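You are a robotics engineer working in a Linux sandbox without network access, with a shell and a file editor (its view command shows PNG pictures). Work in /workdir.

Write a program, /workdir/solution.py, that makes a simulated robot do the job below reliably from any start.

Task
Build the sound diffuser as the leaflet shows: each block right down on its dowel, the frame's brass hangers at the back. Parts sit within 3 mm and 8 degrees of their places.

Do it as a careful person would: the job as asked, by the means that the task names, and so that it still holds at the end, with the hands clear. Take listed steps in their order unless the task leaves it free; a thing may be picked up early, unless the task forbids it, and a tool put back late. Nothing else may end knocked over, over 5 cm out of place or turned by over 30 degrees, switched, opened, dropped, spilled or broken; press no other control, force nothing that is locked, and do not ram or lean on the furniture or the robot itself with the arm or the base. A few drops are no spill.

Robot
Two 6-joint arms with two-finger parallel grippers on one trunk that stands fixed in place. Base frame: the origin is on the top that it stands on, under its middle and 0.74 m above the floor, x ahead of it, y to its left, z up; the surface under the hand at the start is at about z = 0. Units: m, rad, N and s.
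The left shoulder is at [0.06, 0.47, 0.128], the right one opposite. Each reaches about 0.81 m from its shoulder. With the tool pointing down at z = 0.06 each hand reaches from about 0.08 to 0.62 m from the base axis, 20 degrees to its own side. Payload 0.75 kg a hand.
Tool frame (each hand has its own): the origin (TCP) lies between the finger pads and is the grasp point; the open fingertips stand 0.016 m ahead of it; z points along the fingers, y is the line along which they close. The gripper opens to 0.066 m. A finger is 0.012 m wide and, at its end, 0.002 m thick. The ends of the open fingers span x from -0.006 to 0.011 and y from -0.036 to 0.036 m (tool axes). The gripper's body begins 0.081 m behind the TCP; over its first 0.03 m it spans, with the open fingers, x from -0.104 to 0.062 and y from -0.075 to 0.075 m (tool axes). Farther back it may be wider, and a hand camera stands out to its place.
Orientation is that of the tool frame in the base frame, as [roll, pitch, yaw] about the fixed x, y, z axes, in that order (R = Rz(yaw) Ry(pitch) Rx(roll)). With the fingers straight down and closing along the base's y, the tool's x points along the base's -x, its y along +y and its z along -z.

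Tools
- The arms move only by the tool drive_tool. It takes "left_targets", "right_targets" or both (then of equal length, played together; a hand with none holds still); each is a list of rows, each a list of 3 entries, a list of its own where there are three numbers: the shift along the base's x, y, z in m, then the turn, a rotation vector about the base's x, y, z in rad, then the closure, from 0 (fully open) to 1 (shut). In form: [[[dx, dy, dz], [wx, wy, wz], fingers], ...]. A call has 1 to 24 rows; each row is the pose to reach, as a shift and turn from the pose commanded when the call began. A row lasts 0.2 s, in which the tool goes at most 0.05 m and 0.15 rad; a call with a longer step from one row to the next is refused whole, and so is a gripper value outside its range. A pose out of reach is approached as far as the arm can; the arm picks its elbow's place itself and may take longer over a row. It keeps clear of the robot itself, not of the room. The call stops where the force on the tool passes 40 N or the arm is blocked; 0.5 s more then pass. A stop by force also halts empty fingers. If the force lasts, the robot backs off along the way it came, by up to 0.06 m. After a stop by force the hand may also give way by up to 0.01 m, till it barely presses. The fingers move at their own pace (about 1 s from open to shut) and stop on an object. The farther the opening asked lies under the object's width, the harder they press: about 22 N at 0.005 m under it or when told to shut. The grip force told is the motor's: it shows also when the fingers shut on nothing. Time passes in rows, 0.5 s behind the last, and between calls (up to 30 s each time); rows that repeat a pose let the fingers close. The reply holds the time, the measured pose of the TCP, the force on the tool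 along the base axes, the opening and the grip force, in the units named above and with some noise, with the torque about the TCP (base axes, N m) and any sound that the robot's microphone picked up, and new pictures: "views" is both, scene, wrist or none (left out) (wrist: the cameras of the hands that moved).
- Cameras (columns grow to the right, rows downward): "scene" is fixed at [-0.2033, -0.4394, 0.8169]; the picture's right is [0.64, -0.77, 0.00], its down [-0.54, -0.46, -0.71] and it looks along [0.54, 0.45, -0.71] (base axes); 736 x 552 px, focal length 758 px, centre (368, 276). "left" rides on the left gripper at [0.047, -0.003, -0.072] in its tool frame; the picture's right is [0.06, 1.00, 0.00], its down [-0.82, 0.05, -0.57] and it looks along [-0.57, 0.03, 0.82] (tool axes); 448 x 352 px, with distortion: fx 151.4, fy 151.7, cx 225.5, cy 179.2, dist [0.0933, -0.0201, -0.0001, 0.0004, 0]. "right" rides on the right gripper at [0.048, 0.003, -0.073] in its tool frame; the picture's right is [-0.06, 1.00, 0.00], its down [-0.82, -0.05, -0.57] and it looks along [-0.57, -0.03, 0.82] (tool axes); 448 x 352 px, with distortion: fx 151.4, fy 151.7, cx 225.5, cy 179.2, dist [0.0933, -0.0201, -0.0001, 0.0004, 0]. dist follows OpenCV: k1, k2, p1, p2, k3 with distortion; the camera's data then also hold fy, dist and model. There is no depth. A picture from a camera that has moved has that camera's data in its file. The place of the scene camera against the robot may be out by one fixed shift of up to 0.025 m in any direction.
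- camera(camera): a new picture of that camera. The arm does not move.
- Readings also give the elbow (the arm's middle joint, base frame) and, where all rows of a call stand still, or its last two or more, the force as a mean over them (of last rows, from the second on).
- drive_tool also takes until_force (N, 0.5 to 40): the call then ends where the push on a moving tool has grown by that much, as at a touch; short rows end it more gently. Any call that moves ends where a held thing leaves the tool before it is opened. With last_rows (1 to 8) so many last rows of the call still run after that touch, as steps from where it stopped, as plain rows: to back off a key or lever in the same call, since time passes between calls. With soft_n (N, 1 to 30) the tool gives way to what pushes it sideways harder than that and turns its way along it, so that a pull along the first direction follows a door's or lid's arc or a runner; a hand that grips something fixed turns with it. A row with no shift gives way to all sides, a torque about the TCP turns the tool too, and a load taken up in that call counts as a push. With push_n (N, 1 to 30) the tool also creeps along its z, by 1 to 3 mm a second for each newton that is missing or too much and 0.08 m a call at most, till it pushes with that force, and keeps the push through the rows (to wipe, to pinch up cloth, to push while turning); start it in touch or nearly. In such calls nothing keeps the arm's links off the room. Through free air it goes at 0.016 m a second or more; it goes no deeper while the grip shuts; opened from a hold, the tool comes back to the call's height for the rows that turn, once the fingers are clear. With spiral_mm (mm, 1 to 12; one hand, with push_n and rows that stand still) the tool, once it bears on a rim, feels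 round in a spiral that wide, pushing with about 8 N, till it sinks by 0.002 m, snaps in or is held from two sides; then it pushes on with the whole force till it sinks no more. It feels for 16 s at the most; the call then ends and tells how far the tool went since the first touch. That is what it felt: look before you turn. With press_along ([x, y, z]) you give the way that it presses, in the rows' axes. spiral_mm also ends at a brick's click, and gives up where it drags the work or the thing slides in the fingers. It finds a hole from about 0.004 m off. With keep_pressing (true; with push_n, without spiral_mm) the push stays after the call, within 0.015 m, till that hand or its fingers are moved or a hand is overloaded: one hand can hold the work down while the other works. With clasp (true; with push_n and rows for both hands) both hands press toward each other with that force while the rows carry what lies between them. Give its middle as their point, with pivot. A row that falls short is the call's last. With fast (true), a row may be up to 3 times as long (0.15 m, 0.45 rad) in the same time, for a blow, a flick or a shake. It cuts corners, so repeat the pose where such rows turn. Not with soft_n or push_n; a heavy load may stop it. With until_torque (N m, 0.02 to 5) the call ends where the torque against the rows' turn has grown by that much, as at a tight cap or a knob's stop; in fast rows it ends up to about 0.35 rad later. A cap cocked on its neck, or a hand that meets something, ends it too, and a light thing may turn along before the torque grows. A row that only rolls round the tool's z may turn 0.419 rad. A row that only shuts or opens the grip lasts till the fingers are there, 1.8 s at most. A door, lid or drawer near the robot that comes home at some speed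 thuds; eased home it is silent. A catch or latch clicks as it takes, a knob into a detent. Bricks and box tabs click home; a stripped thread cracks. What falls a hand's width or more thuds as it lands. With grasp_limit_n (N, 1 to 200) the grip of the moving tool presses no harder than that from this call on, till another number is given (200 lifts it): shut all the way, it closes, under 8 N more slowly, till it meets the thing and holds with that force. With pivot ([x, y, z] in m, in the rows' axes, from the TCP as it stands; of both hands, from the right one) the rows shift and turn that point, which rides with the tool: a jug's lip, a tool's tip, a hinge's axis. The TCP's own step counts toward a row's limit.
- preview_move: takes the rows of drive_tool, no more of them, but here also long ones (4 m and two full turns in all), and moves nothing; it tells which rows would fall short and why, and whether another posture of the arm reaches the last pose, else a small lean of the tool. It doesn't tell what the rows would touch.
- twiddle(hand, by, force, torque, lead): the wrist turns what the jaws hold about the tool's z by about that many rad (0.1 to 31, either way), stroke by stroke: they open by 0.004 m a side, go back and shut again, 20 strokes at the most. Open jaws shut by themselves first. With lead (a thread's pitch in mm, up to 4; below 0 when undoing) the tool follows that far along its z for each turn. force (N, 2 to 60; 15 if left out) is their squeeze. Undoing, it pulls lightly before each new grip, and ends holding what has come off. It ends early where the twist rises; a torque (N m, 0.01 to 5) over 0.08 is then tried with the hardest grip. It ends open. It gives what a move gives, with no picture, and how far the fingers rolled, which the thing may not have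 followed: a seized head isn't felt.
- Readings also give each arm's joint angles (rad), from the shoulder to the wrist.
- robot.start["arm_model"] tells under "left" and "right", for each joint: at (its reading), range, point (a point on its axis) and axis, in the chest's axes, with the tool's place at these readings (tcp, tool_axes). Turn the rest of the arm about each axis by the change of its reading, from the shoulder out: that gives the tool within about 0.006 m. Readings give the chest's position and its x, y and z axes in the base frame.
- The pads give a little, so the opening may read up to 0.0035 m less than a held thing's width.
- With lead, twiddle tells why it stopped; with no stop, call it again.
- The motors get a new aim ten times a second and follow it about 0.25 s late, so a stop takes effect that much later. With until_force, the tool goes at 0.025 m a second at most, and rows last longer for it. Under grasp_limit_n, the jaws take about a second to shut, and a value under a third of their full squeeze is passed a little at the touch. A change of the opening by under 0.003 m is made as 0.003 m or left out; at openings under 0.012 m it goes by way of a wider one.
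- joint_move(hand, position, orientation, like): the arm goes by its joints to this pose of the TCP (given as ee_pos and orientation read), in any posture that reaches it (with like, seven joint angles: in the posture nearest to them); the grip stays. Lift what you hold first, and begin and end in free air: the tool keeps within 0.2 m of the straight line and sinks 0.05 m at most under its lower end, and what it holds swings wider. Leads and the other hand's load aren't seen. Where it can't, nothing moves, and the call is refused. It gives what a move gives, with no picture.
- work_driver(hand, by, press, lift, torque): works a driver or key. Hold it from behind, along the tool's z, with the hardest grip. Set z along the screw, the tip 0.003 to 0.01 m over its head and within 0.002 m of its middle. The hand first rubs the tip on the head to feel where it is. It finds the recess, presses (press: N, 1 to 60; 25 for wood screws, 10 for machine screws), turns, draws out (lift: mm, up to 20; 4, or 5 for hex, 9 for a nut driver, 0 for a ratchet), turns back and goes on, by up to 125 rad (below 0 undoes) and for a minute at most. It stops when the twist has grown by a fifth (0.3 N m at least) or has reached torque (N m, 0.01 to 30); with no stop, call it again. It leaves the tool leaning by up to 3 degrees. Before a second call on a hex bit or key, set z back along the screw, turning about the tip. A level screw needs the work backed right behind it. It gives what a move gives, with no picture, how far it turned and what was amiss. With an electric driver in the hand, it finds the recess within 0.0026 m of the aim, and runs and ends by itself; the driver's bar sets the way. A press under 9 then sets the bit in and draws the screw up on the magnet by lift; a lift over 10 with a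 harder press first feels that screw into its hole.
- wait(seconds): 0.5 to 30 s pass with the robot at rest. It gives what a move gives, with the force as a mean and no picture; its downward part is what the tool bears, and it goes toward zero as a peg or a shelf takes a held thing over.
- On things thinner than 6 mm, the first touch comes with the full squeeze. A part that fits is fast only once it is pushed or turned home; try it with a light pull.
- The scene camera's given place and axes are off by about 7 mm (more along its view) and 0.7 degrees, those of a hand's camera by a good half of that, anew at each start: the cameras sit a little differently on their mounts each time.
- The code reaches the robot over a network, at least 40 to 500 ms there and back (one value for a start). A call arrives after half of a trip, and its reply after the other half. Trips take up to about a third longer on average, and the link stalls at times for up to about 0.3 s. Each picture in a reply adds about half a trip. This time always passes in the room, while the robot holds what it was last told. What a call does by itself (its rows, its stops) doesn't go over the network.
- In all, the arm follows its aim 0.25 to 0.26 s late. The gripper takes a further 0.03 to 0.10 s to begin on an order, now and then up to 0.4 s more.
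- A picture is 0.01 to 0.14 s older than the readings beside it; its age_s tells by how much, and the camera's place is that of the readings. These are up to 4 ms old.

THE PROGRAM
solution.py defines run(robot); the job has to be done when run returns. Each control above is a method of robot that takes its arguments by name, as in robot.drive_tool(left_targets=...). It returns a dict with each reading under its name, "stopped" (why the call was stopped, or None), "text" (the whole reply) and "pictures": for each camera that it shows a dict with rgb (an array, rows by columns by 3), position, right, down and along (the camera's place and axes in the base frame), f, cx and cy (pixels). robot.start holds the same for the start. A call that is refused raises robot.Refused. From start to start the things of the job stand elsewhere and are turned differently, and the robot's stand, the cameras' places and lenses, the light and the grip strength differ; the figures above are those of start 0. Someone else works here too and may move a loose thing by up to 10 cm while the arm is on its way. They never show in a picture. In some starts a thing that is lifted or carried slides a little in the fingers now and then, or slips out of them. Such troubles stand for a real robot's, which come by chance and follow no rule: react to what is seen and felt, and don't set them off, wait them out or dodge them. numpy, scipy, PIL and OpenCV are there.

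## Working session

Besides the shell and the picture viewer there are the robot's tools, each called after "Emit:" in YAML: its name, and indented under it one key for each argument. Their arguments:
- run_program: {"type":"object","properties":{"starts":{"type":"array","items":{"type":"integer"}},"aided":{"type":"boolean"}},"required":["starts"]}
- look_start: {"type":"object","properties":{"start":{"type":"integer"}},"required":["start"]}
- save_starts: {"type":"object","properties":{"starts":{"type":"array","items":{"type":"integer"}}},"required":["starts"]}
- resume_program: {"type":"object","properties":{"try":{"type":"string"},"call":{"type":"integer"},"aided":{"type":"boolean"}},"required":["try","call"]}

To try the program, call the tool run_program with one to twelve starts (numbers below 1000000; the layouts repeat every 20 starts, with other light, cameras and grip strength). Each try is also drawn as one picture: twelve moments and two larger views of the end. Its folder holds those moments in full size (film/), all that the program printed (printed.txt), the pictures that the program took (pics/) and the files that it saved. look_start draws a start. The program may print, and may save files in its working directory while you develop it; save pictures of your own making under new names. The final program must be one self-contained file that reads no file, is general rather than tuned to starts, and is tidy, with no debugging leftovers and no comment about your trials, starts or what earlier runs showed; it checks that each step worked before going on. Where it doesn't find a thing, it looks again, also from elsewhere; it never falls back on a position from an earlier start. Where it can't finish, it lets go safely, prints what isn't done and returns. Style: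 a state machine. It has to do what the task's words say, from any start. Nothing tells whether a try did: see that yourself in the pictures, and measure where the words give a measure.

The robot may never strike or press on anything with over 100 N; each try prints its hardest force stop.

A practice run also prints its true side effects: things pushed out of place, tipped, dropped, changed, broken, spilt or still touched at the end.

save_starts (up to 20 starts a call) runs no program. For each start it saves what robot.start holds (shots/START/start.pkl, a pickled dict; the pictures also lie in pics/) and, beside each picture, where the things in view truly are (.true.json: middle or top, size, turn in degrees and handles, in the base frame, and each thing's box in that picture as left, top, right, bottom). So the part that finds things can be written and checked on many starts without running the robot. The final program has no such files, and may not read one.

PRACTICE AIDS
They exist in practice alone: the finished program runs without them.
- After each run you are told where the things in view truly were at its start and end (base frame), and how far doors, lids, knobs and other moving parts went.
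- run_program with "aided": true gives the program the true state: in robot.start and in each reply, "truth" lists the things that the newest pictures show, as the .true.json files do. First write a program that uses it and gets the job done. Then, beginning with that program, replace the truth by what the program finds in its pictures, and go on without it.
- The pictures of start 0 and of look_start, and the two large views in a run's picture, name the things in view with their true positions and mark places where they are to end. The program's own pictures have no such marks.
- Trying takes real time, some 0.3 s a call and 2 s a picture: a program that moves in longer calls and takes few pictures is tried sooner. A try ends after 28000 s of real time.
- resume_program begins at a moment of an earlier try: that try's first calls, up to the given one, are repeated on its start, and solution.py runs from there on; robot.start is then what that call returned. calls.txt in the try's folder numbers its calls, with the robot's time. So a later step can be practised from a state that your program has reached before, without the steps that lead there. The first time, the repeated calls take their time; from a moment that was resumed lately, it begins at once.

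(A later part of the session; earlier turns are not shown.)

```bash
cd /workdir; cat src/00_head.py src/10_things.py src/30_arm.py
```

```text
"""Builds the sound diffuser: eighteen blocks go on the dowels of a frame, shortest first.

The arms' readings are only roughly true, so all fine work is done by sight. Each picture of a hand
camera is matched against the edges of the frame, the blocks and the fingers, and one Kalman filter
keeps the places of the things together with the errors of the arms and of the cameras' mounts.
"""
import contextlib
import itertools

import cv2
import numpy as np
from scipy.spatial.transform import Rotation

# The kinds of block in the order of the leaflet's steps, and its view from above (back row first).
SHORT, MEDIUM, LONG, EXTRA = range(4)
NAMES = ("short", "medium", "long", "extra long")
LENGTHS = (0.030, 0.055, 0.080, 0.105)
LEAFLET = ((EXTRA, MEDIUM, LONG, SHORT, EXTRA, MEDIUM),
           (SHORT, LONG, EXTRA, MEDIUM, SHORT, LONG),
           (MEDIUM, EXTRA, SHORT, LONG, MEDIUM, SHORT))

# Colours: those of the four kinds (bare wood looks like a short block), then the frame's, then any.
WOOD, GREY, ANY = SHORT, 4, 5

# Sizes of the parts in m. The frame's x runs along its rows, its y towards the hangers.
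HALF, BEVEL = 0.019, 0.00015
PITCH = 0.0391
FRAME_OUTER = np.array([0.1299, 0.0711])
FRAME_INNER = np.array([0.1180, 0.0593])
FLOOR_Z, RIM_Z = 0.015, 0.025
DOWEL, DOWEL_RADIUS = 0.016, 0.0038
TRAY_Z = 0.004

# The outline of a finger in tool axes, y counted from its pad: knuckle, both corners of the tip, root.
FINGER = np.array([[0.0174, 0.0212, -0.0277], [0.0087, 0.0002, 0.0179],
                   [-0.0011, -0.0002, 0.0169], [-0.0243, 0.0063, -0.0453]])
PAD = np.array([0.003, 0.0, 0.008])     # the middle of the pads' touch on a block
FULL_OPENING = 0.066

DEG = np.pi / 180
UP = np.array([0.0, 0.0, 1.0])


# ---------------------------------------------------------------- poses

def turn(vector):
    """The rotation matrix of a rotation vector."""
    return cv2.Rodrigues(np.asarray(vector, float))[0]


def pose(rotation=None, place=None):
    matrix = np.eye(4)
    if rotation is not None:
        matrix[:3, :3] = rotation
    if place is not None:
        matrix[:3, 3] = place
    return matrix


def upright(x, y, z, yaw):
    return pose(turn(UP * yaw), (x, y, z))


def inverse(matrix):
    return pose(matrix[:3, :3].T, -matrix[:3, :3].T @ matrix[:3, 3])


def carry(matrix, points):
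    return points @ matrix[:3, :3].T + matrix[:3, 3]


def nudged(matrix, step):
    """The pose shifted by step[:3] and turned about its own origin by step[3:]."""
    return pose(turn(step[3:]) @ matrix[:3, :3], matrix[:3, 3] + step[:3])


def raised(matrix, height):
    return pose(None, UP * height) @ matrix


def gap(goal, matrix):
    """The step by which matrix has to be nudged to become goal."""
    spin = Rotation.from_matrix(goal[:3, :3] @ matrix[:3, :3].T).as_rotvec()
    return np.r_[goal[:3, 3] - matrix[:3, 3], spin]


def yaw_of(matrix):
    return np.arctan2(matrix[1, 0] - matrix[0, 1], matrix[0, 0] + matrix[1, 1])


def tilt_of(matrix):
    return np.arccos(np.clip(matrix[2, 2], -1, 1))


def wrapped(angle, period=2 * np.pi):
    return (angle + period / 2) % period - period / 2


def length(vectors):
    return np.linalg.norm(vectors, axis=-1)


def pairs(items):
    return list(zip(items, items[1:]))


def unit(vectors):
    return vectors / (length(vectors)[..., None] + 1e-12)


def spread(shift, spin):
    """Six standard deviations of a pose from those of its place and of its turn."""
    return np.r_[np.broadcast_to(shift, 3), np.broadcast_to(spin, 3)]


def twist_map(axes, origin):
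    """Maps a step in these axes and about this origin to a step in base axes about the base's origin."""
    matrix = np.zeros((6, 6))
    matrix[:3, :3] = matrix[3:, 3:] = axes
    matrix[:3, 3:] = np.cross(origin, axes.T).T
    return matrix


# ---------------------------------------------------------------- the things

def along(start, end, count):
    """Points spread over a line, clear of its ends, and the line's direction at each."""
    start, end = np.asarray(start, float), np.asarray(end, float)
    shares = (np.arange(count)[:, None] + 1) / (count + 1)
    return start + shares * (end - start), np.tile(unit(end - start), (count, 1))


def box(half_x, half_y, bottom, top):
    return np.array([-half_x, -half_y, bottom]), np.array([half_x, half_y, top])


def lattice(*ranges):
    return np.array(list(itertools.product(*(np.linspace(*each) for each in ranges))))


def box_edges(low, high, spacing):
    """Points on the twelve edges of a box, with the edge's direction and its two faces' normals."""
    points, directions, normals = [], [], []
    for axis in range(3):
        others = [other for other in range(3) if other != axis]
        count = max(3, round((high[axis] - low[axis]) / spacing))
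        for signs in itertools.product((-1, 1), repeat=2):
            start, end = np.array(low), np.array(high)
            for other, sign in zip(others, signs):
                start[other] = end[other] = high[other] if sign > 0 else low[other]
            line = along(start, end, count)
            points.append(line[0])
            directions.append(line[1])
            normals.append(np.tile(np.eye(3)[others] * np.array(signs)[:, None], (count, 1, 1)))
    return np.vstack(points), np.vstack(directions), np.vstack(normals)


class Thing:
    """A rigid thing. Its pose is kept in the axes of its parent: the base (None), the frame or an arm."""

    def __init__(self):
        self.local = None       # None while its place is not known
        self.parent = None
        self.slot = None        # its six numbers in the filter
        self.match = None       # the share of its edges found in the last picture; None if out of view

    @property
    def pose(self):
        return self.local if self.parent is None else self.parent.pose @ self.local

    @property
    def place(self):
        return self.pose[:3, 3]

    def steps(self, sizes):
        """Three shifts and three turns of these sizes in the parent's axes. A held thing turns about the pads."""
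        steps = np.diag(sizes)
        if isinstance(self.parent, Arm):
            steps[3:, :3] = np.cross(steps[3:, 3:], self.local[:3, 3] - PAD)
        return steps


class Fixture(Thing):
    """Something that only stands in the way."""
    colour = ANY

    def __init__(self, local, *boxes):
        super().__init__()
        self.local, self.boxes = local, boxes


class Block(Thing):
    """A block. Its origin is the mouth of its hole, and z runs up its length."""

    def __init__(self, kind):
        super().__init__()
        self.kind = self.colour = kind
        self.length = LENGTHS[kind]
        self.boxes = [box(HALF - BEVEL, HALF - BEVEL, BEVEL, self.length - BEVEL)]
        self.edges = box_edges(*self.boxes[0], 0.004)[:2]

    @property
    def middle(self):
        return carry(self.pose, UP * self.length / 2)

    def flipped(self, at):
        """The pose in which the block fills the same place with its ends swapped."""
        return at @ pose(turn((np.pi, 0, 0)), UP * self.length)

    def marks(self):
        """Few points for a coarse search: on the edges, and on the faces with their normals and colours."""
        low, high = self.boxes[0]
        points, normals = [], []
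        for axis, sign in itertools.product(range(3), (-1, 1)):
            for shares in itertools.product((0.2, 0.8), repeat=2):
                points.append(low + (high - low) * np.insert(shares, axis, (sign + 1) / 2))
                normals.append(np.eye(3)[axis] * sign)
        return box_edges(low, high, 0.016), (np.array(points), np.array(normals), np.full(len(points), self.kind))


CELLS = list(itertools.product(range(3), range(6)))


def cell_place(cell):
    """The foot of a cell's dowel in the frame's axes."""
    return np.array([(cell[1] - 2.5) * PITCH, (1 - cell[0]) * PITCH, FLOOR_Z])


def rectangle(half, z, spacing):
    corners = [(half[0] * x, half[1] * y, z) for x, y in ((-1, -1), (1, -1), (1, 1), (-1, 1), (-1, -1))]
    lines = [along(a, b, round(length(np.subtract(b, a)) / spacing)) for a, b in zip(corners, corners[1:])]
    return np.vstack([line[0] for line in lines]), np.vstack([line[1] for line in lines])


class Frame(Thing):
    """The frame. Its origin lies on the table under the middle of the dowels."""
    colour = GREY

    def __init__(self):
        super().__init__()
        self.seated = {}
        (a, b), (c, d) = FRAME_OUTER, FRAME_INNER
        self.boxes = [(np.array(low), np.array(high)) for low, high in (
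            ((-a, -b, 0), (a, b, FLOOR_Z)), ((-a, -b, 0), (a, -d, RIM_Z)), ((-a, d, 0), (a, b, RIM_Z)),
            ((-a, -b, 0), (-c, b, RIM_Z)), ((c, -b, 0), (a, b, RIM_Z)))]
        rings = [rectangle(half, z, 0.006) for half, z in (
            (FRAME_OUTER, RIM_Z), (FRAME_INNER, RIM_Z), (FRAME_INNER, FLOOR_Z))]
        self.edges = np.vstack([ring[0] for ring in rings]), np.vstack([ring[1] for ring in rings])
        angles = np.arange(32) * np.pi / 16
        circle = np.c_[np.cos(angles), np.sin(angles), 0 * angles]
        self.dowel = np.vstack([circle * DOWEL_RADIUS, circle * DOWEL_RADIUS + UP * (DOWEL - 0.0017),
                                circle * (DOWEL_RADIUS - 0.0007) + UP * DOWEL])

    def marks(self):
        """Like a block's marks, and with the tops of the blocks that the frame holds."""
        rings = [rectangle(FRAME_OUTER, RIM_Z, 0.015), rectangle(FRAME_INNER, RIM_Z, 0.02)]
        points = list(rectangle((FRAME_OUTER + FRAME_INNER) / 2, RIM_Z, 0.04)[0])
        colours = [GREY] * len(points)
        for cell in CELLS:
            foot, block = cell_place(cell), self.seated.get(cell)
            if block:
                ring = rectangle((HALF, HALF), block.length, 0.02)
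                rings.append((ring[0] + foot, ring[1]))
                points += list(ring[0] * (0.6, 0.6, 1) + foot)
                colours += [block.kind] * len(ring[0])
            else:
                points += [foot + UP * (DOWEL - 0.002)] * 3 + [foot + (0.014, 0.014, 0)]
                colours += [WOOD] * 3 + [GREY]
        lines = np.vstack([ring[0] for ring in rings]), np.vstack([ring[1] for ring in rings])
        return ((*lines, np.tile(UP, (len(lines[0]), 2, 1))),
                (np.array(points), np.tile(UP, (len(points), 1)), np.array(colours)))


def cast(things, origin, targets):
    """Casts rays through the targets. Gives for each ray the share of the way to its first hit, the
    number of the thing that it hits (or -1) and a label of the face."""
    nearest = np.full(len(targets), np.inf)
    owners = np.full(len(targets), -1)
    faces = np.zeros(len(targets), int)
    rays = targets - origin
    directions = unit(rays)
    for number, thing in enumerate(things):
        back = inverse(thing.pose)
        start = carry(back, origin)
        for low, high in thing.boxes:
            middle = ((low + high) / 2 - start) @ back[:3, :3]
            near = np.flatnonzero((directions @ middle) ** 2 > middle @ middle - length(high - low) ** 2 / 4)
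            local = rays[near] @ back[:3, :3].T + 1e-12
            first, second = (low - start) / local, (high - start) / local
            entries = np.minimum(first, second)
            entry, axis = entries.max(1), entries.argmax(1)
            hit = (entry > 0) & (entry < np.maximum(first, second).min(1)) & (entry < nearest[near])
            near, entry, axis = near[hit], entry[hit], axis[hit]
            plane = np.where(start[axis] < low[axis], low[axis], high[axis])
            nearest[near], owners[near] = entry, number
            faces[near] = (number + 1) * 100000 + axis * 10000 + np.round(plane * 1e4).astype(int)
    return nearest, owners, faces


def distance(points, at, boxes):
    """The least distance of the points from boxes that are given in the axes of a pose; below 0 inside."""
    low, high = np.transpose(boxes, (1, 0, 2))
    beyond = abs(carry(inverse(at), points)[:, None] - (low + high) / 2) - (high - low) / 2
    return (length(np.maximum(beyond, 0)) + np.minimum(beyond.max(-1), 0)).min()


# ---------------------------------------------------------------- the arms

JOINTS = [0, 1, 3, 4, 5, 6]     # of the seven readings, those that move
# What is expected of the numbers behind the joints' trailing (see Arm.trailing), and their standard deviations.
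TRAIL = np.r_[np.zeros(6), (2.3, 2.5, 4.5, 2.2, 2.8, 2.2), (23, 5), (48, 10, 50, 30), (0, 0, -5, 0, 0, 0)] * 1e-3
TRAIL_DOUBT = np.r_[np.full(6, 6), (1, 2, 2, 1, 1, 1), (8, 8), (20, 30, 25, 35), (3, 3, 4, 10, 10, 10)] * 1e-3
SCATTER = spread(0.0006, 0.002)     # how far from its command the tool happens to land
IDLE = np.array([0.0007, 0.001, 0.001, 0.0012, 0.001, 0.0025])  # smaller turns of a joint are left out
DOWN = np.diag([-1.0, 1.0, -1.0])
WRIST = 0.2                     # from the wrist to the TCP
REACH = 0.594                   # from the shoulder to the wrist, short of a straight elbow


def pointing(yaw, lean):
    """The tool pointing down, but leaning so that its camera goes down and outwards."""
    return turn(UP * yaw) @ turn((0, -lean, 0)) @ DOWN


class Arm:
    """One arm: its chain, its readings, and what the filter has learnt of their errors."""
    parent = None

    def __init__(self, name, start):
        self.name = name
        model, chest = start["arm_model"][name], np.array(start["chest position"])
        self.zero = np.array(model["at"])[JOINTS]
        self.limits = np.array(model["range"])[JOINTS]
        self.points = np.array(model["point"])[JOINTS] + chest
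        self.axes = unit(np.array(model["axis"])[JOINTS])
        self.home = pose(Rotation.from_matrix(np.array(model["tool_axes"]).T).as_matrix(), model["tcp"] + chest)
        self.shoulder = self.points[1]
        self.side = np.sign(self.shoulder[1])
        self.bound = abs(self.shoulder[1]) + 0.06       # how far out to its side the elbow may go
        self.errors = np.zeros(9)       # six offsets of the joints, and the sag of three under their load
        self.slack = np.zeros(6)        # what these leave unexplained near the present pose
        self.mount = None               # the camera in tool axes
        self.table = None               # the table's colour to this camera
        self.slots = None
        self.registered = False         # whether its camera has seen the frame
        self.joints = self.zero
        self.opening = FULL_OPENING
        self.force = np.zeros(3)
        self.pose = np.eye(4)
        self.read(start)
        self.command = self.chain(self.joints)[0]       # the pose that the robot was last told
        if length(gap(pose(DOWN), self.command)[3:]) < 0.08:
            self.command[:3, :3] = DOWN
        self.closure = 0.0
        self.trail, self.trail_covariance = TRAIL, np.diag(TRAIL_DOUBT ** 2)
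        self.heading = np.zeros(6)      # the way that each joint went last; 0 if it was left idle
        self.way = None                 # the postures at which the last move began and was to end

    def chain(self, joints):
        """The tool's pose as the joints' readings give it, and how it changes with each joint."""
        link, axes, points = np.eye(4), [], []
        for axis, point, angle in zip(self.axes, self.points, joints - self.zero):
            axes.append(link[:3, :3] @ axis)
            points.append(carry(link, point))
            rotation = turn(axis * angle)
            link = link @ pose(rotation, point - rotation @ point)
        tool = link @ self.home
        return tool, np.r_[np.cross(axes, tool[:3, 3] - points).T, np.transpose(axes)]

    def loads(self, joints):
        """Maps the errors to the joints: each has an offset, and three sag with their lever."""
        levers = self.chain(joints)[1][2]
        return np.c_[np.eye(6), np.diag(levers)[:, [1, 2, 4]]]

    def true_chain(self, joints):
        """The tool's true pose at these readings, and how it changes with each joint."""
        tool, jacobian = self.chain(joints + self.loads(joints) @ self.errors)
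        return nudged(tool, self.slack), jacobian

    def solve(self, goal, joints, chain):
        """The joints near the given ones at which a chain puts the tool at the goal, or None."""
        for _ in range(25):
            tool, jacobian = chain(joints)
            step = gap(goal, tool)
            if abs(step).max() < 2e-6:
                return joints
            change = np.linalg.solve(jacobian.T @ jacobian + 1e-6 * np.eye(6), jacobian.T @ step)
            joints = joints + change * min(1, 0.5 / abs(change).max())
        return None

    def stretch(self, goal):
        """How far the wrist is from the shoulder with the tool at the goal."""
        return length(goal[:3, 3] - WRIST * goal[:3, 2] - self.shoulder)

    def elbow_out(self, joints):
        """How far out to the arm's side its elbow is."""
        rotation = turn(self.axes[0] * (joints - self.zero)[0]) @ turn(self.axes[1] * (joints - self.zero)[1])
        return (self.shoulder + rotation @ (self.points[2] - self.shoulder))[1] * self.side

    def posture(self, goal, joints=None):
        """The readings at which the tool truly is at the goal, elbow up, or None if it can't get there."""
        if self.stretch(goal) > REACH:
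            return None
        bound = self.bound if joints is None else max(self.bound, self.elbow_out(joints))
        if joints is None:
            bearings = [np.arctan2(*(tool[:3, 3] - WRIST * tool[:3, 2] - self.shoulder)[1::-1])
                        for tool in (self.home, goal)]
            swing = bearings[1] - bearings[0]
            roll = yaw_of(goal @ pose(self.home[:3, :3].T)) - swing
            joints = np.array([self.zero[0] + swing * np.sign(self.axes[0, 2]), 0.2, 1.4, 0.0, 1.5,
                               wrapped(self.zero[5] + roll * np.sign(self.axes[5, 2]))])
        joints = self.solve(goal, joints, self.true_chain)
        if joints is None or (joints < self.limits[:, 0] + 0.1).any() or (joints > self.limits[:, 1] - 0.1).any():
            return None
        return joints if self.elbow_out(joints) <= bound else None

    def line(self, goal, joints):
        """The postures on a straight way from the given one to the goal, or None."""
        start, path = self.true_chain(joints)[0], [joints]
        step = gap(goal, start)
        count = int(length(step[:3]) / 0.015 + length(step[3:]) / 0.2) + 1
        for share in np.arange(1, count + 1) / count:
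            path.append(self.posture(nudged(start, step * share), path[-1]))
            if path[-1] is None:
                return None

    def traces(self, goals):
        """Whether the tool can go straight from each of the goals to the next."""
        path = [self.posture(goals[0])]
        for goal in goals[1:]:
            path = None if path is None or path[-1] is None else self.line(goal, path[-1])
        return path is not None

    def trailing(self, joints, heading):
        """Maps the trail's numbers to how far each joint stays behind its command: a fixed part, friction,
        more friction and sag with the joint's lever, and an offset of the commanded pose as a whole."""
        tool, jacobian = self.chain(joints)
        levers, offset = np.diag(jacobian[2]), np.linalg.pinv(jacobian, 1e-3)
        return np.c_[np.eye(6), np.diag(heading), (abs(levers) * heading)[:, 1:3], levers[:, 1:5],
                     offset[:, :3], offset[:, 3:] @ tool[:3, :3]]

    def command_for(self, joints, heading=np.zeros(6)):
        """The command that takes the arm to a posture; with no heading it holds it there without a push."""
        return self.chain(joints + self.trailing(joints, heading) @ self.trail)[0]

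    def commands(self, path, speed):
        """The poses to command row by row along a path of postures. The arm starts and ends gently, and
        each joint is led by as much as it trails."""
        steps = [gap(b, a) for a, b in pairs([self.chain(joints)[0] for joints in path])]
        times = np.r_[0, np.cumsum([max(length(step[:3]), length(step[3:]) * 0.3) for step in steps])] / speed
        count = int(times[-1] + min(2.0, np.sqrt(3 * times[-1]))) + 1
        paces = np.minimum(np.minimum(np.arange(count), np.arange(count)[::-1]) + 1, 3)
        before, poses, idle = path[0], [], np.ptp(path, axis=0) < IDLE
        path, self.heading = np.where(idle, path[0], path), np.zeros(6)
        for time in np.cumsum(paces) / paces.sum() * times[-1]:
            joints = np.array([np.interp(time, times, column) for column in path.T])
            moved = abs(joints - before) > 4e-4
            self.heading = np.where(moved, np.sign(joints - before), self.heading)
            before = np.where(moved, joints, before)
            poses.append(self.command_for(joints, self.heading))
        return poses

    def learn_trail(self):
        """Learns how the joints trail from where the last move has ended. It must have ended freely."""
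        start, goal = self.way
        way, moved = length(goal - start), self.heading != 0
        self.trail_covariance[:6, :6] += np.eye(6) * min(0.002, 0.002 * way) ** 2
        landing = np.linalg.pinv(self.chain(goal)[1], 1e-3) * SCATTER
        noise = (landing @ landing.T + np.eye(6) * min(0.003, 0.001 + 0.004 * way) ** 2)[np.ix_(moved, moved)]
        rows = self.trailing(goal, self.heading)[moved]
        gain = self.trail_covariance @ rows.T @ np.linalg.inv(rows @ self.trail_covariance @ rows.T + noise)
        self.trail = self.trail + gain @ np.clip((goal - self.joints)[moved], -0.03, 0.03)
        self.trail_covariance -= gain @ rows @ self.trail_covariance

    def read(self, reply):
        told = pose(Rotation.from_euler("xyz", reply[self.name + "_orientation"]).as_matrix(),
                    reply[self.name + "_ee_pos"])
        coarse = np.array(reply[self.name + "_joint angles"])[JOINTS]
        tool, jacobian = self.chain(coarse)
        weights = 1 / spread(1e-4, 6e-4)
        self.joints = coarse + np.linalg.lstsq(np.r_[jacobian * weights[:, None], np.eye(6) / 1e-3],
                                               np.r_[gap(told, tool) * weights, np.zeros(6)], rcond=None)[0]
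        self.opening = reply[self.name + "_opening"]
        self.force = np.array(reply[self.name + "_contact_force"])
        if self.mount is None:
            data = reply["pictures"][self.name]
            axes = Rotation.from_matrix(np.array([data["right"], data["down"], data["along"]]).T).as_matrix()
            self.mount = inverse(told) @ pose(axes, data["position"])
        self.refresh()

    def refresh(self):
        self.pose = self.true_chain(self.joints)[0]

    @property
    def camera(self):
        return self.pose @ self.mount
```

```bash
cd /workdir; cat src/70_body.py
```

```text
# ---------------------------------------------------------------- driving

class Setback(Exception):
    """A step did not work out."""


class Body:
    """The robot as the job uses it. One arm works at a time; it moves by true poses and keeps the model up to date."""

    def __init__(self, robot):
        self.robot = robot
        self.arms = [Arm(name, robot.start) for name in ("left", "right")]
        self.model = Model(self.arms)
        self.ground = Ground()
        self.picture = None
        self.stopped = None

    @property
    def load(self):
        """The block in the working hand, or None."""
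        return next((block for block in self.model.blocks if block.parent is self.arm), None)

    def take_in(self, reply):
        arm = self.arm
        self.model.read(reply)
        self.stopped = reply.get("stopped")
        data = reply.get("pictures", {}).get(arm.name)
        if data:
            first = arm.table is None
            if first:
                arm.table = table_colour(data["rgb"])
            self.picture = Picture(data, arm.table)
            if first:
                find_fingers(self.model, arm, self.picture)
            self.model.aim(arm, self.picture)

    def send(self, commands, look=False):
        """Drives through commanded poses. Gives whether it got to their end without a stop."""
        arm = self.arm
        rows = [arm.command]
        for command in commands:
            step = gap(command, rows[-1])
            parts = int(max(length(step[:3]) / 0.048, length(step[3:]) / 0.145)) + 1
            rows += [nudged(rows[-1], step * (k + 1) / parts) for k in range(parts)]
        for first in range(1, len(rows), 24):
            steps = [gap(row, arm.command) for row in rows[first:first + 24]]
            targets = [[step[:3].tolist(), step[3:].tolist(), arm.closure] for step in steps]
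            views = {"views": "wrist"} if look and first + 24 >= len(rows) else {}
            self.take_in(self.robot.drive_tool(**{arm.name + "_targets": targets}, **views))
            arm.command = nudged(arm.command, steps[-1])
            if self.stopped:
                arm.command = arm.command_for(arm.joints)
                arm.trail_covariance[-6:, -6:] += np.diag(spread(0.008, 0.02) ** 2)
                return False
        return True

    def follow(self, paths, speed=0.04, look=False, free=True):
        """Drives along paths of postures. A free move is one that should touch nothing."""
        arm = self.arm
        arm.way = arm.joints, paths[-1][-1] if paths else arm.joints
        commands = [command for path in paths for command in arm.commands(path, speed)] or [arm.command]
        if not self.send(commands + commands[-1:], look):
            raise Setback("the %s arm was stopped: %s" % (arm.name, self.stopped))
        if self.load and abs(arm.opening - 2 * HALF) > 0.008:
            raise Setback("the block has left the fingers")
        if free and paths:
            arm.learn_trail()

    def move(self, goal, speed=0.03, **options):
        """Moves the tool straight to the goal."""
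        path = self.arm.line(goal, self.arm.joints)
        if path is None:
            raise Setback("the %s arm does not reach that far" % self.arm.name)
        self.follow([path], speed, **options)

    def travel(self, goal, look=False):
        """Moves the tool to the goal over all obstacles."""
        arm, block = self.arm, self.load
        points = hand_points(max(arm.opening, FULL_OPENING * (1 - arm.closure)))
        if block:
            points = np.vstack([points, block_points(block, block.local)])
        paths = Room(self.model).route(arm, goal, points)
        if paths is None:
            raise Setback("the %s arm finds no way" % arm.name)
        self.follow(paths, look=look)

    def set_opening(self, opening):
        self.arm.closure = 1 - opening / FULL_OPENING
        self.send([self.arm.command_for(self.arm.joints)] * 2)

    def lower_to_touch(self, depth):
        """Lowers the tool by that much at most, till it meets something."""
        arm = self.arm
        rows = [[[0.0, 0.0, -way], [0.0, 0.0, 0.0], arm.closure] for way in np.linspace(0, depth, 13)[1:].tolist()]
        self.take_in(self.robot.drive_tool(**{arm.name + "_targets": rows}, until_force=8))
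        arm.command = arm.command_for(arm.joints) if self.stopped else raised(arm.command, -depth)

    def park(self, arm):
        """Takes an arm out of the other one's way, unless it is there."""
        self.arm = arm
        if arm.pose[1, 3] * arm.side < 0.36 or arm.pose[2, 3] < 0.18:
            self.travel(pose(pointing(0, 0), (0.27, 0.42 * arm.side, 0.25)))

    def use(self, arm):
        self.park(self.arms[arm is self.arms[0]])
        self.arm = arm

    def keep_over_table(self):
        """Keeps the working arm from going out past the end of the table, where a wall may be."""
        arm = self.arm
        end = max(self.ground.extent(arm.side), arm.bound + 0.08)
        arm.bound = end - 0.08
        self.model.fixtures.append(Fixture(upright(0.2, (end + 0.04) * arm.side, 0, 0), box(0.5, 0.05, 0, 0.6)))

    def free_at(self, goal, room):
        """Whether the open hand can be at a pose with reach and room to spare."""
        return (self.arm.stretch(goal) < REACH - 0.012 and room.clearance(hand_points(FULL_OPENING), [goal]) > 0.018
                and self.arm.posture(goal) is not None)

    def view(self, x, y, z, yaw=0.0, lean=0.0):
        """A pose above the table, or the nearest one at which the hand is free."""
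        room, shifts = Room(self.model), lattice((-0.21, 0.21, 29), (-0.21, 0.21, 29), (0, 0.09, 4))
        for shift in shifts[length(shifts).argsort()]:
            goal = pose(pointing(yaw, lean), shift + (x, y, z))
            if self.free_at(goal, room):
                return goal
        raise Setback("the %s arm gets no view of a place" % self.arm.name)

    def lookout(self, *where):
        """Takes in a picture from above the table."""
        self.travel(self.view(*where), look=True)
        self.watch()
        self.ground.watch(self.picture)

    def gaze(self, target, normal, distances, leans=(0, 20, 35)):
        """Takes in a picture of a point from as nearly along a normal as may be. Gives whether it could."""
        arm, room, views = self.arm, Room(self.model), []
        for yaw, lean, way in itertools.product(np.arange(-6, 6) * 30 * DEG, leans, distances):
            axes = pointing(yaw, lean * DEG)
            goal = pose(axes, target - axes @ (arm.mount[:3, 3] + UP * way))
            eye = target - axes[:, 2] * way
            hidden = cast(self.model.things, eye, target + lattice(*[(-0.012, 0.012, 2)] * 3))[0] < 1 - 0.03 / way
            views.append((axes[:, 2] @ normal + 3 * way + 0.05 * abs(yaw) + hidden.mean(), goal))
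        for _, goal in sorted(views, key=lambda view: view[0])[:60]:
            if self.free_at(goal, room):
                self.travel(goal, look=True)
                self.watch()
                return True
        return False

    def watch(self):
        return self.model.watch(self.arm, self.picture)

    def shown(self, thing, leeway, enough=SURE):
        """Whether the last picture shows a thing where it is thought to be, or else within the leeway of that."""
        if (thing.match or 0) < enough and find_near(self.model, self.arm, self.picture, thing, leeway):
            self.watch()
        return (thing.match or 0) >= SURE

    def sees(self, thing, leeway):
        self.watch()
        return self.shown(thing, leeway)
```

```bash
cd /workdir; cat src/80_job.py
```

```text
# ---------------------------------------------------------------- the job

SLID = spread((0.001, 0.0003, 0.001), (0.3 * DEG, 1.2 * DEG, 0.5 * DEG))    # how a block may shift in the fingers
PUSHED = spread((0.001, 0.001, 0), (0, 0, 0.4 * DEG))                       # and the frame when it is touched
FEELERS = np.array([(0, 0), (0, 0), (1, 0), (-1, 0), (0, 1), (0, -1)]) * 0.001
BLOCKED = 5.5                   # the push in N at which a block stands on something
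PATIENCE = 12                   # setbacks and detours with no block seated, after which the job is given up
DOWEL_SPAN = PITCH + 2 * DOWEL_RADIUS


class Job(Body):
    """The state machine. Each state is a method that gives the next one."""

    def __init__(self, robot):
        super().__init__(robot)
        self.frame = self.model.frame
        self.block = self.held = None   # the block to be taken, with its planned pose in tool axes,
        self.cell = self.spot = None    # and where that goes: to a cell, or else to a pose on the table
        self.quarter = 0                # the quarter turn in which the block is taken or put
        self.last_seen = np.array([0.3, 0.0, 0.0])
        self.fruitless = 0              # setbacks and detours since a block was last seated
        self.fumbles = 0                # setbacks with the block that is in the hand
        self.inspected = False

    def run(self):
        state = self.survey
        while state and self.fruitless < PATIENCE + 6:
            try:
                state = state()
            except (Setback, self.robot.Refused, ValueError) as trouble:
                print("Setback:", trouble)
                self.fruitless += 1
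                self.fumbles += 1
                state = self.recover
        self.report()

    # ---- looking round

    def survey(self):
        """Finds the frame with each arm's camera, and with it the arm's errors; then the leaflet and the blocks."""
        for arm in self.arms:
            self.use(arm)
            self.locate_frame()
            x, y = self.frame.place[:2]
            if arm is self.arms[0]:
                self.read_hangers()
                self.lookout(x - 0.02, y + 0.02, 0.2, 0, 25 * DEG)
                find_leaflet(self.model, self.picture)
            self.lookout(x, y + 0.05 * arm.side, 0.2, -arm.side * 70 * DEG, 15 * DEG)
            for ahead, aside in ((-0.03, 0.27), (0.03, 0.23), (0.07, 0.31)):
                self.scan(x + ahead, y + aside * arm.side)
            self.keep_over_table()
        self.ground.stands = [block.place for block in self.model.loose]
        return self.search

    def locate_frame(self):
        """Looks for the frame from one place after another, at last in every direction."""
        known = self.frame.local is not None
        x, y = self.frame.place[:2] if known else (0.28, 0.07)
        yaw = yaw_of(self.frame.pose) if known else -np.pi / 2
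        for widest in (24, 88):
            for ahead, aside in ((0.01, 0.02), (-0.06, 0), (0.07, 0), (0, 0.08), (0, -0.08), (-0.11, 0.03)):
                self.travel(self.view(x + ahead, y + aside * self.arm.side, 0.25), look=True)
                if find_frame(self.model, self.arm, self.picture, yaw + np.arange(-widest, widest + 1, 4) * DEG):
                    self.watch()
                    return
        raise Setback("the frame is not to be seen")

    def read_hangers(self):
        """Looks on which side the bare frame's hangers are."""
        x, y = self.frame.place[:2]
        votes = np.zeros(2)
        for ahead in (0.03, -0.03, 0.09):
            self.lookout(x + ahead, y, 0.22)
            votes += hanger_votes(self.frame, self.picture)
            if abs(votes[1] - votes[0]) > 0.05:
                break
        if votes[1] > votes[0]:
            self.frame.local = self.frame.local @ upright(0, 0, 0, np.pi)

    def forget_missing(self):
        """Forgets the loose blocks near the hand that the last picture should show and doesn't. Gives them."""
        missing = [block for block in self.model.loose if block.match is not None and block.match < 0.42
                   and length((block.place - self.arm.camera[:3, 3])[:2]) < 0.2]
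        for block in missing:
            self.model.lose(block)
        return missing

    def scan(self, x, y):
        """Looks down near a place. Forgets the loose blocks that are gone, and finds those that stand there."""
        self.lookout(x, y, 0.24)
        self.forget_missing()
        picture = self.picture
        found = find_standing(self.model, self.arm, picture, picture.camera[:3, 3] + (0.05, 0, 0), 0.17)
        if found:
            self.watch()
        for block in [block for block in found if (block.match or 0) < 0.85]:
            self.lookout(*block.place[:2], 0.18)
            if (block.match or 0) < SURE:
                self.model.lose(block)
        return picture

    def search(self):
        """Looks for lost blocks, first where the last one was seen and then all over the table."""
        border = self.frame.place[1] - 0.06
        places = sorted(itertools.product((0.14, 0.28, 0.4), np.arange(-0.37, 0.5, 0.14)), key=lambda place: (
            length(place - self.last_seen[:2]) + 0.15 * ((place[1] < border) != (self.last_seen[1] < border))))
        first = self.last_seen[:2] - (turn(UP * 2.4 * self.fruitless) @ (0.02, 0, 0))[:2]
        for x, y in [first] + places:
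            if not self.model.lost:
                break
            self.use(self.arms[int(y < border)])
            picture = self.scan(x, y)
            for kind in {block.kind for block in self.model.lost}:
                for place in suspects(self.model, picture, kind):
                    for block in [block for block in self.model.lost if block.kind == kind][:1]:
                        self.examine(block, place)
        return self.choose

    def examine(self, block, place):
        """Looks closely for a lost block at a place. Then checks it from the side, and finds the end with the hole."""
        if not (self.gaze(place, UP, (0.17, 0.21, 0.25))
                and find_fallen(self.model, self.arm, self.picture, block, place)):
            return
        for end in sorted((block.pose, block.flipped(block.pose)), key=lambda end: end[2, 2]):
            if end[2, 2] < 0.3 and self.gaze(end[:3, 3], -end[:3, 2], (0.13, 0.16, 0.2), (20, 35, 50)):
                if (block.match or 0) < 0.72:
                    self.model.lose(block)
                    return
                if self.read_hole(block) is not None:
                    return

    def read_hole(self, block):
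        """Swaps a block's ends if the last picture shows that its hole is in the other one. Gives whether it
        had to, or None if the picture shows neither end."""
        for is_top, end in enumerate((block.pose, block.flipped(block.pose))):
            hole = shows_hole(self.model, self.picture, end)
            if hole is not None:
                swap = hole == is_top
                if swap:
                    self.model.put(block, None, block.flipped(block.pose), spread(0.001, 1 * DEG))
                return swap
        return None

    # ---- turning the frame

    def turn_frame(self):
        """Lifts the bare frame by its two middle dowels and turns it till the hangers are at the back."""
        frame, model = self.frame, self.model
        self.use(min(self.arms, key=lambda arm: length(arm.shoulder - frame.place)))
        arm, room = self.arm, Room(model, frame)
        outline = np.vstack([rectangle(FRAME_OUTER, z, 0.01)[0] for z in (0, RIM_Z)])
        for way in frame_ways(frame):
            held = inverse(way[0]) @ frame.pose
            if arm.traces(way) and room.clearance(np.vstack([carry(held, outline), PALM]), way[1:]) > 0.006:
                break
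        else:
            raise Setback("the frame has no room to turn")
        arm.closure = 0.0
        for height in (0.06, 0.02):
            self.travel(raised(frame.pose @ inverse(held), height), look=True)
            if not self.sees(frame, 4 * PUSHED):
                raise Setback("the frame is not where it was")
        self.move(frame.pose @ inverse(held), speed=0.01)
        self.set_opening(0.0)
        if abs(arm.opening - DOWEL_SPAN) > 0.005:
            raise Setback("the fingers have missed the dowels")
        model.put(frame, arm, held, np.zeros(6))
        for tool in way[1:]:
            self.move(tool, free=False)
        return self.lower_frame

    def lower_frame(self):
        """Puts the frame down where it hangs, and looks how it lies."""
        arm, frame = self.arm, self.frame
        held, flat = frame.local, upright(*frame.place[:2], 0, yaw_of(frame.pose))
        self.model.put(frame, None, flat, spread((0.01, 0.01, 2e-4), (1e-4, 1e-4, 0.05)))
        if abs(arm.opening - DOWEL_SPAN) < 0.005:
            self.move(flat @ inverse(held), speed=0.006, free=False)
        self.set_opening(FULL_OPENING)
        self.move(raised(arm.pose, 0.06), free=False)
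        self.locate_frame()
        self.read_hangers()
        self.fruitless += 1
        return self.choose

    # ---- choosing the next move

    def cell_pose(self, cell):
        return self.frame.pose @ pose(None, cell_place(cell))

    def open_cells(self, kind):
        return [cell for cell in CELLS if cell not in self.frame.seated and LEAFLET[cell[0]][cell[1]] == kind]

    def hangers_at_back(self):
        return abs(wrapped(yaw_of(self.frame.pose) + np.pi / 2)) < 25 * DEG

    def in_frame(self, block):
        """Whether a part of a loose block lies over the inside of the frame."""
        points = block_points(block, inverse(self.frame.pose) @ block.pose)
        return (abs(points[:, :2]) < FRAME_INNER).all(1).any()

    def choose(self):
        """Picks the next move: a block of the leaflet's present step to a cell, or else a detour."""
        kinds = [kind for kind in range(4) if self.open_cells(kind)]
        if self.fruitless >= PATIENCE:
            return self.finish
        if not kinds:
            return self.inspect
        if not self.frame.seated and not self.hangers_at_back():
            return self.turn_frame
        due = [block for block in self.model.loose if block.kind == kinds[0]]
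        strays = [block for block in self.model.loose if self.in_frame(block)]
        blocks = strays or due
        if not blocks:
            raise Setback("no %s block is to be seen" % NAMES[kinds[0]])
        if len(strays) < 2 and self.plan_seating([block for block in blocks if block in due]):
            return self.approach
        self.fruitless += 1
        if any(self.plan_detour(block) for block in blocks) or any(self.plan_clearing(block) for block in blocks):
            return self.approach
        for block in blocks:
            self.last_seen = block.place
            self.model.lose(block)
        raise Setback("no arm gets at the %s block" % NAMES[blocks[0].kind])

    def adopt(self, arm, block, grips, cell, spot):
        """Takes up a plan with the first of the grips, if there is any."""
        if grips:
            self.use(arm)
            self.block, self.held, self.cell, self.spot = block, grips[0][1], cell, spot
        return bool(grips)

    def plan_seating(self, blocks):
        """Plans to take one of the blocks straight to a cell. Each arm begins on its own side."""
        def rank(option):
            arm, block, cell = option
            return ((block.place[1] - self.frame.place[1]) * arm.side < 0, arm is not self.arm,
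                    -self.cell_pose(cell)[1, 3] * arm.side, block.place[0])

        options = [(arm, block, cell) for arm in self.arms for block in blocks for cell in self.open_cells(block.kind)]
        return any(self.adopt(arm, block, transfers(arm, Room(self.model, block), block, block.pose,
                                                    self.cell_pose(cell), top_grips(block)), cell, None)
                   for arm, block, cell in sorted(options, key=rank))

    def plan_detour(self, block, hindered=None):
        """Plans to stand a block up where an arm can take it on to a cell, or else to lay it down where it can
        be stood up. A block that hinders another only has to get away from that."""
        room = Room(self.model, block)
        standing, lying = resting_places(block, [spot for spot in self.ground.spots(room, self.arms) if not (
            hindered and length(spot[:3, 3] - hindered.middle) < 0.14)])
        cells = [self.cell_pose(cell) for cell in self.open_cells(block.kind)]
        grips = top_grips(block) if tilt_of(block.pose) < 10 * DEG else turning_grips(block)
        arms = [(arm, usable(arm, room, block, block.pose, grips, WIDE))
                for arm in sorted(self.arms, key=lambda arm: length(arm.shoulder - block.place))]
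        for spots, goals, next_grips in ((standing, cells, top_grips), (lying, standing[:6], turning_grips)):
            for spot, (arm, grips) in itertools.product(spots, arms):
                grips = usable(arm, room, block, spot, grips, LOOSE)
                if grips and (hindered or any(transfers(each, room, block, spot, goal, next_grips(block))
                                              for goal in goals for each in self.arms)):
                    return self.adopt(arm, block, grips, None, spot)
        return False

    def plan_clearing(self, block):
        """Plans to take away a neighbour that keeps the hands from a block."""
        others = sorted(self.model.loose, key=lambda other: length(other.middle - block.middle))[1:5]
        grips = top_grips(block) + turning_grips(block)
        for count in range(len(others) + 1):
            room = Room(self.model, block, *others[:count])
            if any(usable(arm, room, block, block.pose, grips, WIDE) for arm in self.arms):
                return any(self.plan_detour(other, block) for other in others[:count][::-1])
        return False

    # ---- taking a block

    def grip_pose(self, height=0.0):
        return backed(quarter_turns(self.block.pose)[self.quarter] @ inverse(self.held), height)

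    def approach(self):
        """Goes above the block and checks that it and its neighbours are still there."""
        arm, block, room = self.arm, self.block, Room(self.model, self.block)
        self.last_seen = block.place
        self.quarter = access(arm, room, block, block.pose, self.held, WIDE)[0]
        if self.quarter is None:
            raise Setback("the hand has no room at the block")
        spare = room.clearance(hand_points(WIDE), [self.grip_pose()]) - (WIDE / 2 - HALF)
        arm.closure = 1 - (WIDE + np.clip(spare, 0, 0.012)) / FULL_OPENING
        for height in (0.055, 0.04):
            self.travel(self.grip_pose(height), look=True)
            if self.sees(block, spread((0.002, 0.002, 0), (0, 0, 2 * DEG))):
                if self.read_hole(block):
                    raise Setback("the block is the wrong way round")
                if self.forget_missing():
                    raise Setback("another block is not where it was")
                return self.grasp
        self.model.lose(block)
        raise Setback("the block is not where it was")

    def grasp(self):
        arm, block, model = self.arm, self.block, self.model
        self.move(self.grip_pose(0.03))
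        self.move(self.grip_pose(), look=True)
        if not self.sees(block, spread((0.002, 0.002, 0), (0, 0, 2 * DEG))):
            raise Setback("the block is not between the fingers")
        if length(gap(self.grip_pose(), arm.pose)[:3]) > 0.002:
            self.move(self.grip_pose())
        self.set_opening(0.0)
        if abs(arm.opening - 2 * HALF) > 0.004:
            raise Setback("the fingers have missed the block")
        held = inverse(arm.pose) @ quarter_turns(block.pose)[self.quarter]
        held[1, 3] = 0
        model.put(block, arm, held, spread(0.002, 2 * DEG))
        self.fumbles = 0
        rise = Room(model).headroom(block_points(block, held), arm.pose, HOVER)
        self.move(raised(arm.pose, max(rise, 0.03)), look=True)
        self.check_block()
        return self.bring

    # ---- putting it down

    def goal(self):
        return quarter_turns(self.spot if self.cell is None else self.cell_pose(self.cell))[self.quarter]

    def put_pose(self, height, offset=(0, 0)):
        shift = pose(None, self.frame.pose[:3, :2] @ offset + UP * height)
        return shift @ self.goal() @ inverse(self.block.local)

    def misfit(self, offset=(0, 0)):
        """How the held block lies against its goal."""
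        return gap(self.block.pose, pose(None, self.frame.pose[:3, :2] @ offset) @ self.goal())

    def check_block(self):
        """Takes in the last picture, and makes sure of how the block sits in the fingers."""
        self.model.loosen(self.block, SLID)
        self.watch()
        for scale in (4, 10):
            seen = self.shown(self.block, scale * SLID, enough=0.88)
        if not seen:
            raise Setback("the block is not in the fingers as it was")

    def check_both(self):
        """Likewise, and makes sure of the frame if the block is on its way into it."""
        self.model.loosen(self.frame, PUSHED)
        self.check_block()
        if self.cell and not self.shown(self.frame, 4 * PUSHED):
            raise Setback("the frame is not where it was")

    def bring(self):
        """Carries the block till it hovers over its goal."""
        arm, block, room = self.arm, self.block, Room(self.model)
        self.quarter = 0
        self.quarter = access(arm, room, block, self.goal(), block.local, LOOSE)[0]
        if self.quarter is None:
            return self.stow
        rise = room.headroom(block_points(block, block.local), self.put_pose(0), HOVER)
        self.travel(self.put_pose(max(rise, HOVER)), look=True)
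        self.check_both()
        return self.insert if self.cell else self.set_down

    def line_up(self, height, offset):
        """Brings the block's foot to a height, and by sight to an offset from the dowel."""
        for attempt in range(4):
            self.move(self.put_pose(height, offset), speed=0.01, look=attempt == 0)
            if attempt == 0:
                self.check_both()
            misfit = self.misfit(offset)
            if length(misfit[:2]) < 0.0012 + 0.0003 * attempt and length(misfit[3:]) < (1 + 0.3 * attempt) * DEG:
                break

    def push_past(self, height, offset):
        """Lowers the block gently. Gives whether its foot gets under the height."""
        for beyond in (0.003, 0.006, 0.009):
            self.move(self.put_pose(height - beyond, offset), speed=0.005, free=False)
            if self.misfit()[2] < height:
                return True
            if self.arm.force[2] > BLOCKED:
                break
        self.move(raised(self.arm.pose, 0.007), speed=0.005, free=False)
        return False

    def insert(self):
        """Takes the block down past its neighbours' tops and onto the dowel, a short push at a time."""
        for height, offset in passes(self.frame, self.cell):
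            for feeler in FEELERS:
                self.line_up(height + 0.005, offset + feeler)
                if self.push_past(height - 0.0035, offset + feeler):
                    break
            else:
                raise Setback("the block does not go down")
        return self.press

    def press(self):
        """Pushes the block down to the frame's floor."""
        for depth in (0.004, 0.007, 0.01):
            self.move(self.put_pose(-depth), speed=0.006, free=False, look=True)
            self.check_both()
            if self.misfit()[2] < 0.0016:
                return self.release
        raise Setback("the block sticks on its dowel")

    def set_down(self):
        self.line_up(0.008, np.zeros(2))
        self.move(self.put_pose(-0.003), speed=0.005, free=False)
        return self.release

    def release(self):
        """Lets go, withdraws and checks how the block stands."""
        arm, block, model, goal = self.arm, self.block, self.model, self.goal()
        self.last_seen = goal[:3, 3]
        self.set_opening(LOOSE)
        if self.cell:
            model.seat(block, self.cell, goal)
            model.loosen(self.frame, PUSHED)
        else:
            model.put(block, None, goal, spread(0.001, 1 * DEG))
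        self.move(raised(arm.pose, 0.045), look=True)
        seen, misfit = self.sees(block, spread(0.002, 3 * DEG)), self.misfit()
        if not seen or self.cell and (length(misfit[:3]) > 0.003 or length(misfit[3:]) > 5 * DEG):
            model.lose(block)
            raise Setback("the block is not where it was put")
        if self.cell:
            self.fruitless = 0
        return self.choose

    # ---- trouble, and the end

    def recover(self):
        """Gets the hand clear and finds out how things stand."""
        arm, model = self.arm, self.model
        if self.frame.parent is arm:
            return self.lower_frame
        if self.load and abs(arm.opening - 2 * HALF) > 0.008:
            self.last_seen = self.load.middle
            model.lose(self.load)
        if self.load and self.fumbles > 4:
            return self.let_go
        if not self.load:
            self.set_opening(np.clip(arm.opening + 0.004, LOOSE, FULL_OPENING))
        for rise in np.arange(0.17 - arm.pose[2, 3], 0.005, -0.02):
            if arm.line(raised(arm.pose, rise), arm.joints) is not None:
                self.move(raised(arm.pose, rise), free=False)
                break
        if self.load and (self.fumbles > 2 or self.fruitless >= PATIENCE):
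            return self.stow
        if self.fruitless >= PATIENCE:
            return self.finish
        if not all(each.registered for each in self.arms):
            return self.survey
        self.locate_frame()
        return self.bring if self.load else self.search

    def stow(self):
        """Finds a place on the table for a held block that doesn't get to its goal."""
        block, room = self.block, Room(self.model)
        self.cell = None
        self.fruitless += 1
        for self.spot in itertools.chain(*resting_places(block, self.ground.spots(room, [self.arm]))):
            if usable(self.arm, room, block, self.spot, [(0, block.local)], LOOSE):
                return self.bring
        return self.let_go

    def let_go(self):
        """The last resort with a held block: lowers it over a free spot till it touches, and opens the fingers."""
        arm, block = self.arm, self.block
        for spot in self.ground.spots(Room(self.model), [arm]):
            with contextlib.suppress(Setback):
                self.travel(pose(None, (spot[:3, 3] - block.middle) * (1, 1, 0)) @ arm.pose)
                break
        self.last_seen = block.middle
        self.lower_to_touch(block_points(block, block.pose)[:, 2].min() + 0.005)
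        self.model.lose(block)
        self.set_opening(LOOSE)
        return self.recover

    def inspect(self):
        """Looks at the whole diffuser from above."""
        self.lookout(*self.frame.place[:2], 0.24)
        if not self.shown(self.frame, 4 * PUSHED):
            raise Setback("the diffuser does not look as it should")
        self.inspected = True
        return self.finish

    def finish(self):
        for arm in self.arms:
            self.park(arm)

    def report(self):
        """Prints what is not done."""
        if self.frame.local is None or not self.hangers_at_back():
            print("Not done: the frame does not lie with its hangers at the back.")
        for kind, name in enumerate(NAMES):
            if self.open_cells(kind):
                print("Not done: %d of the %s blocks." % (len(self.open_cells(kind)), name))
        print("The diffuser is built." if self.inspected else "The diffuser has not passed the last look.")


def run(robot):
    Job(robot).run()
```

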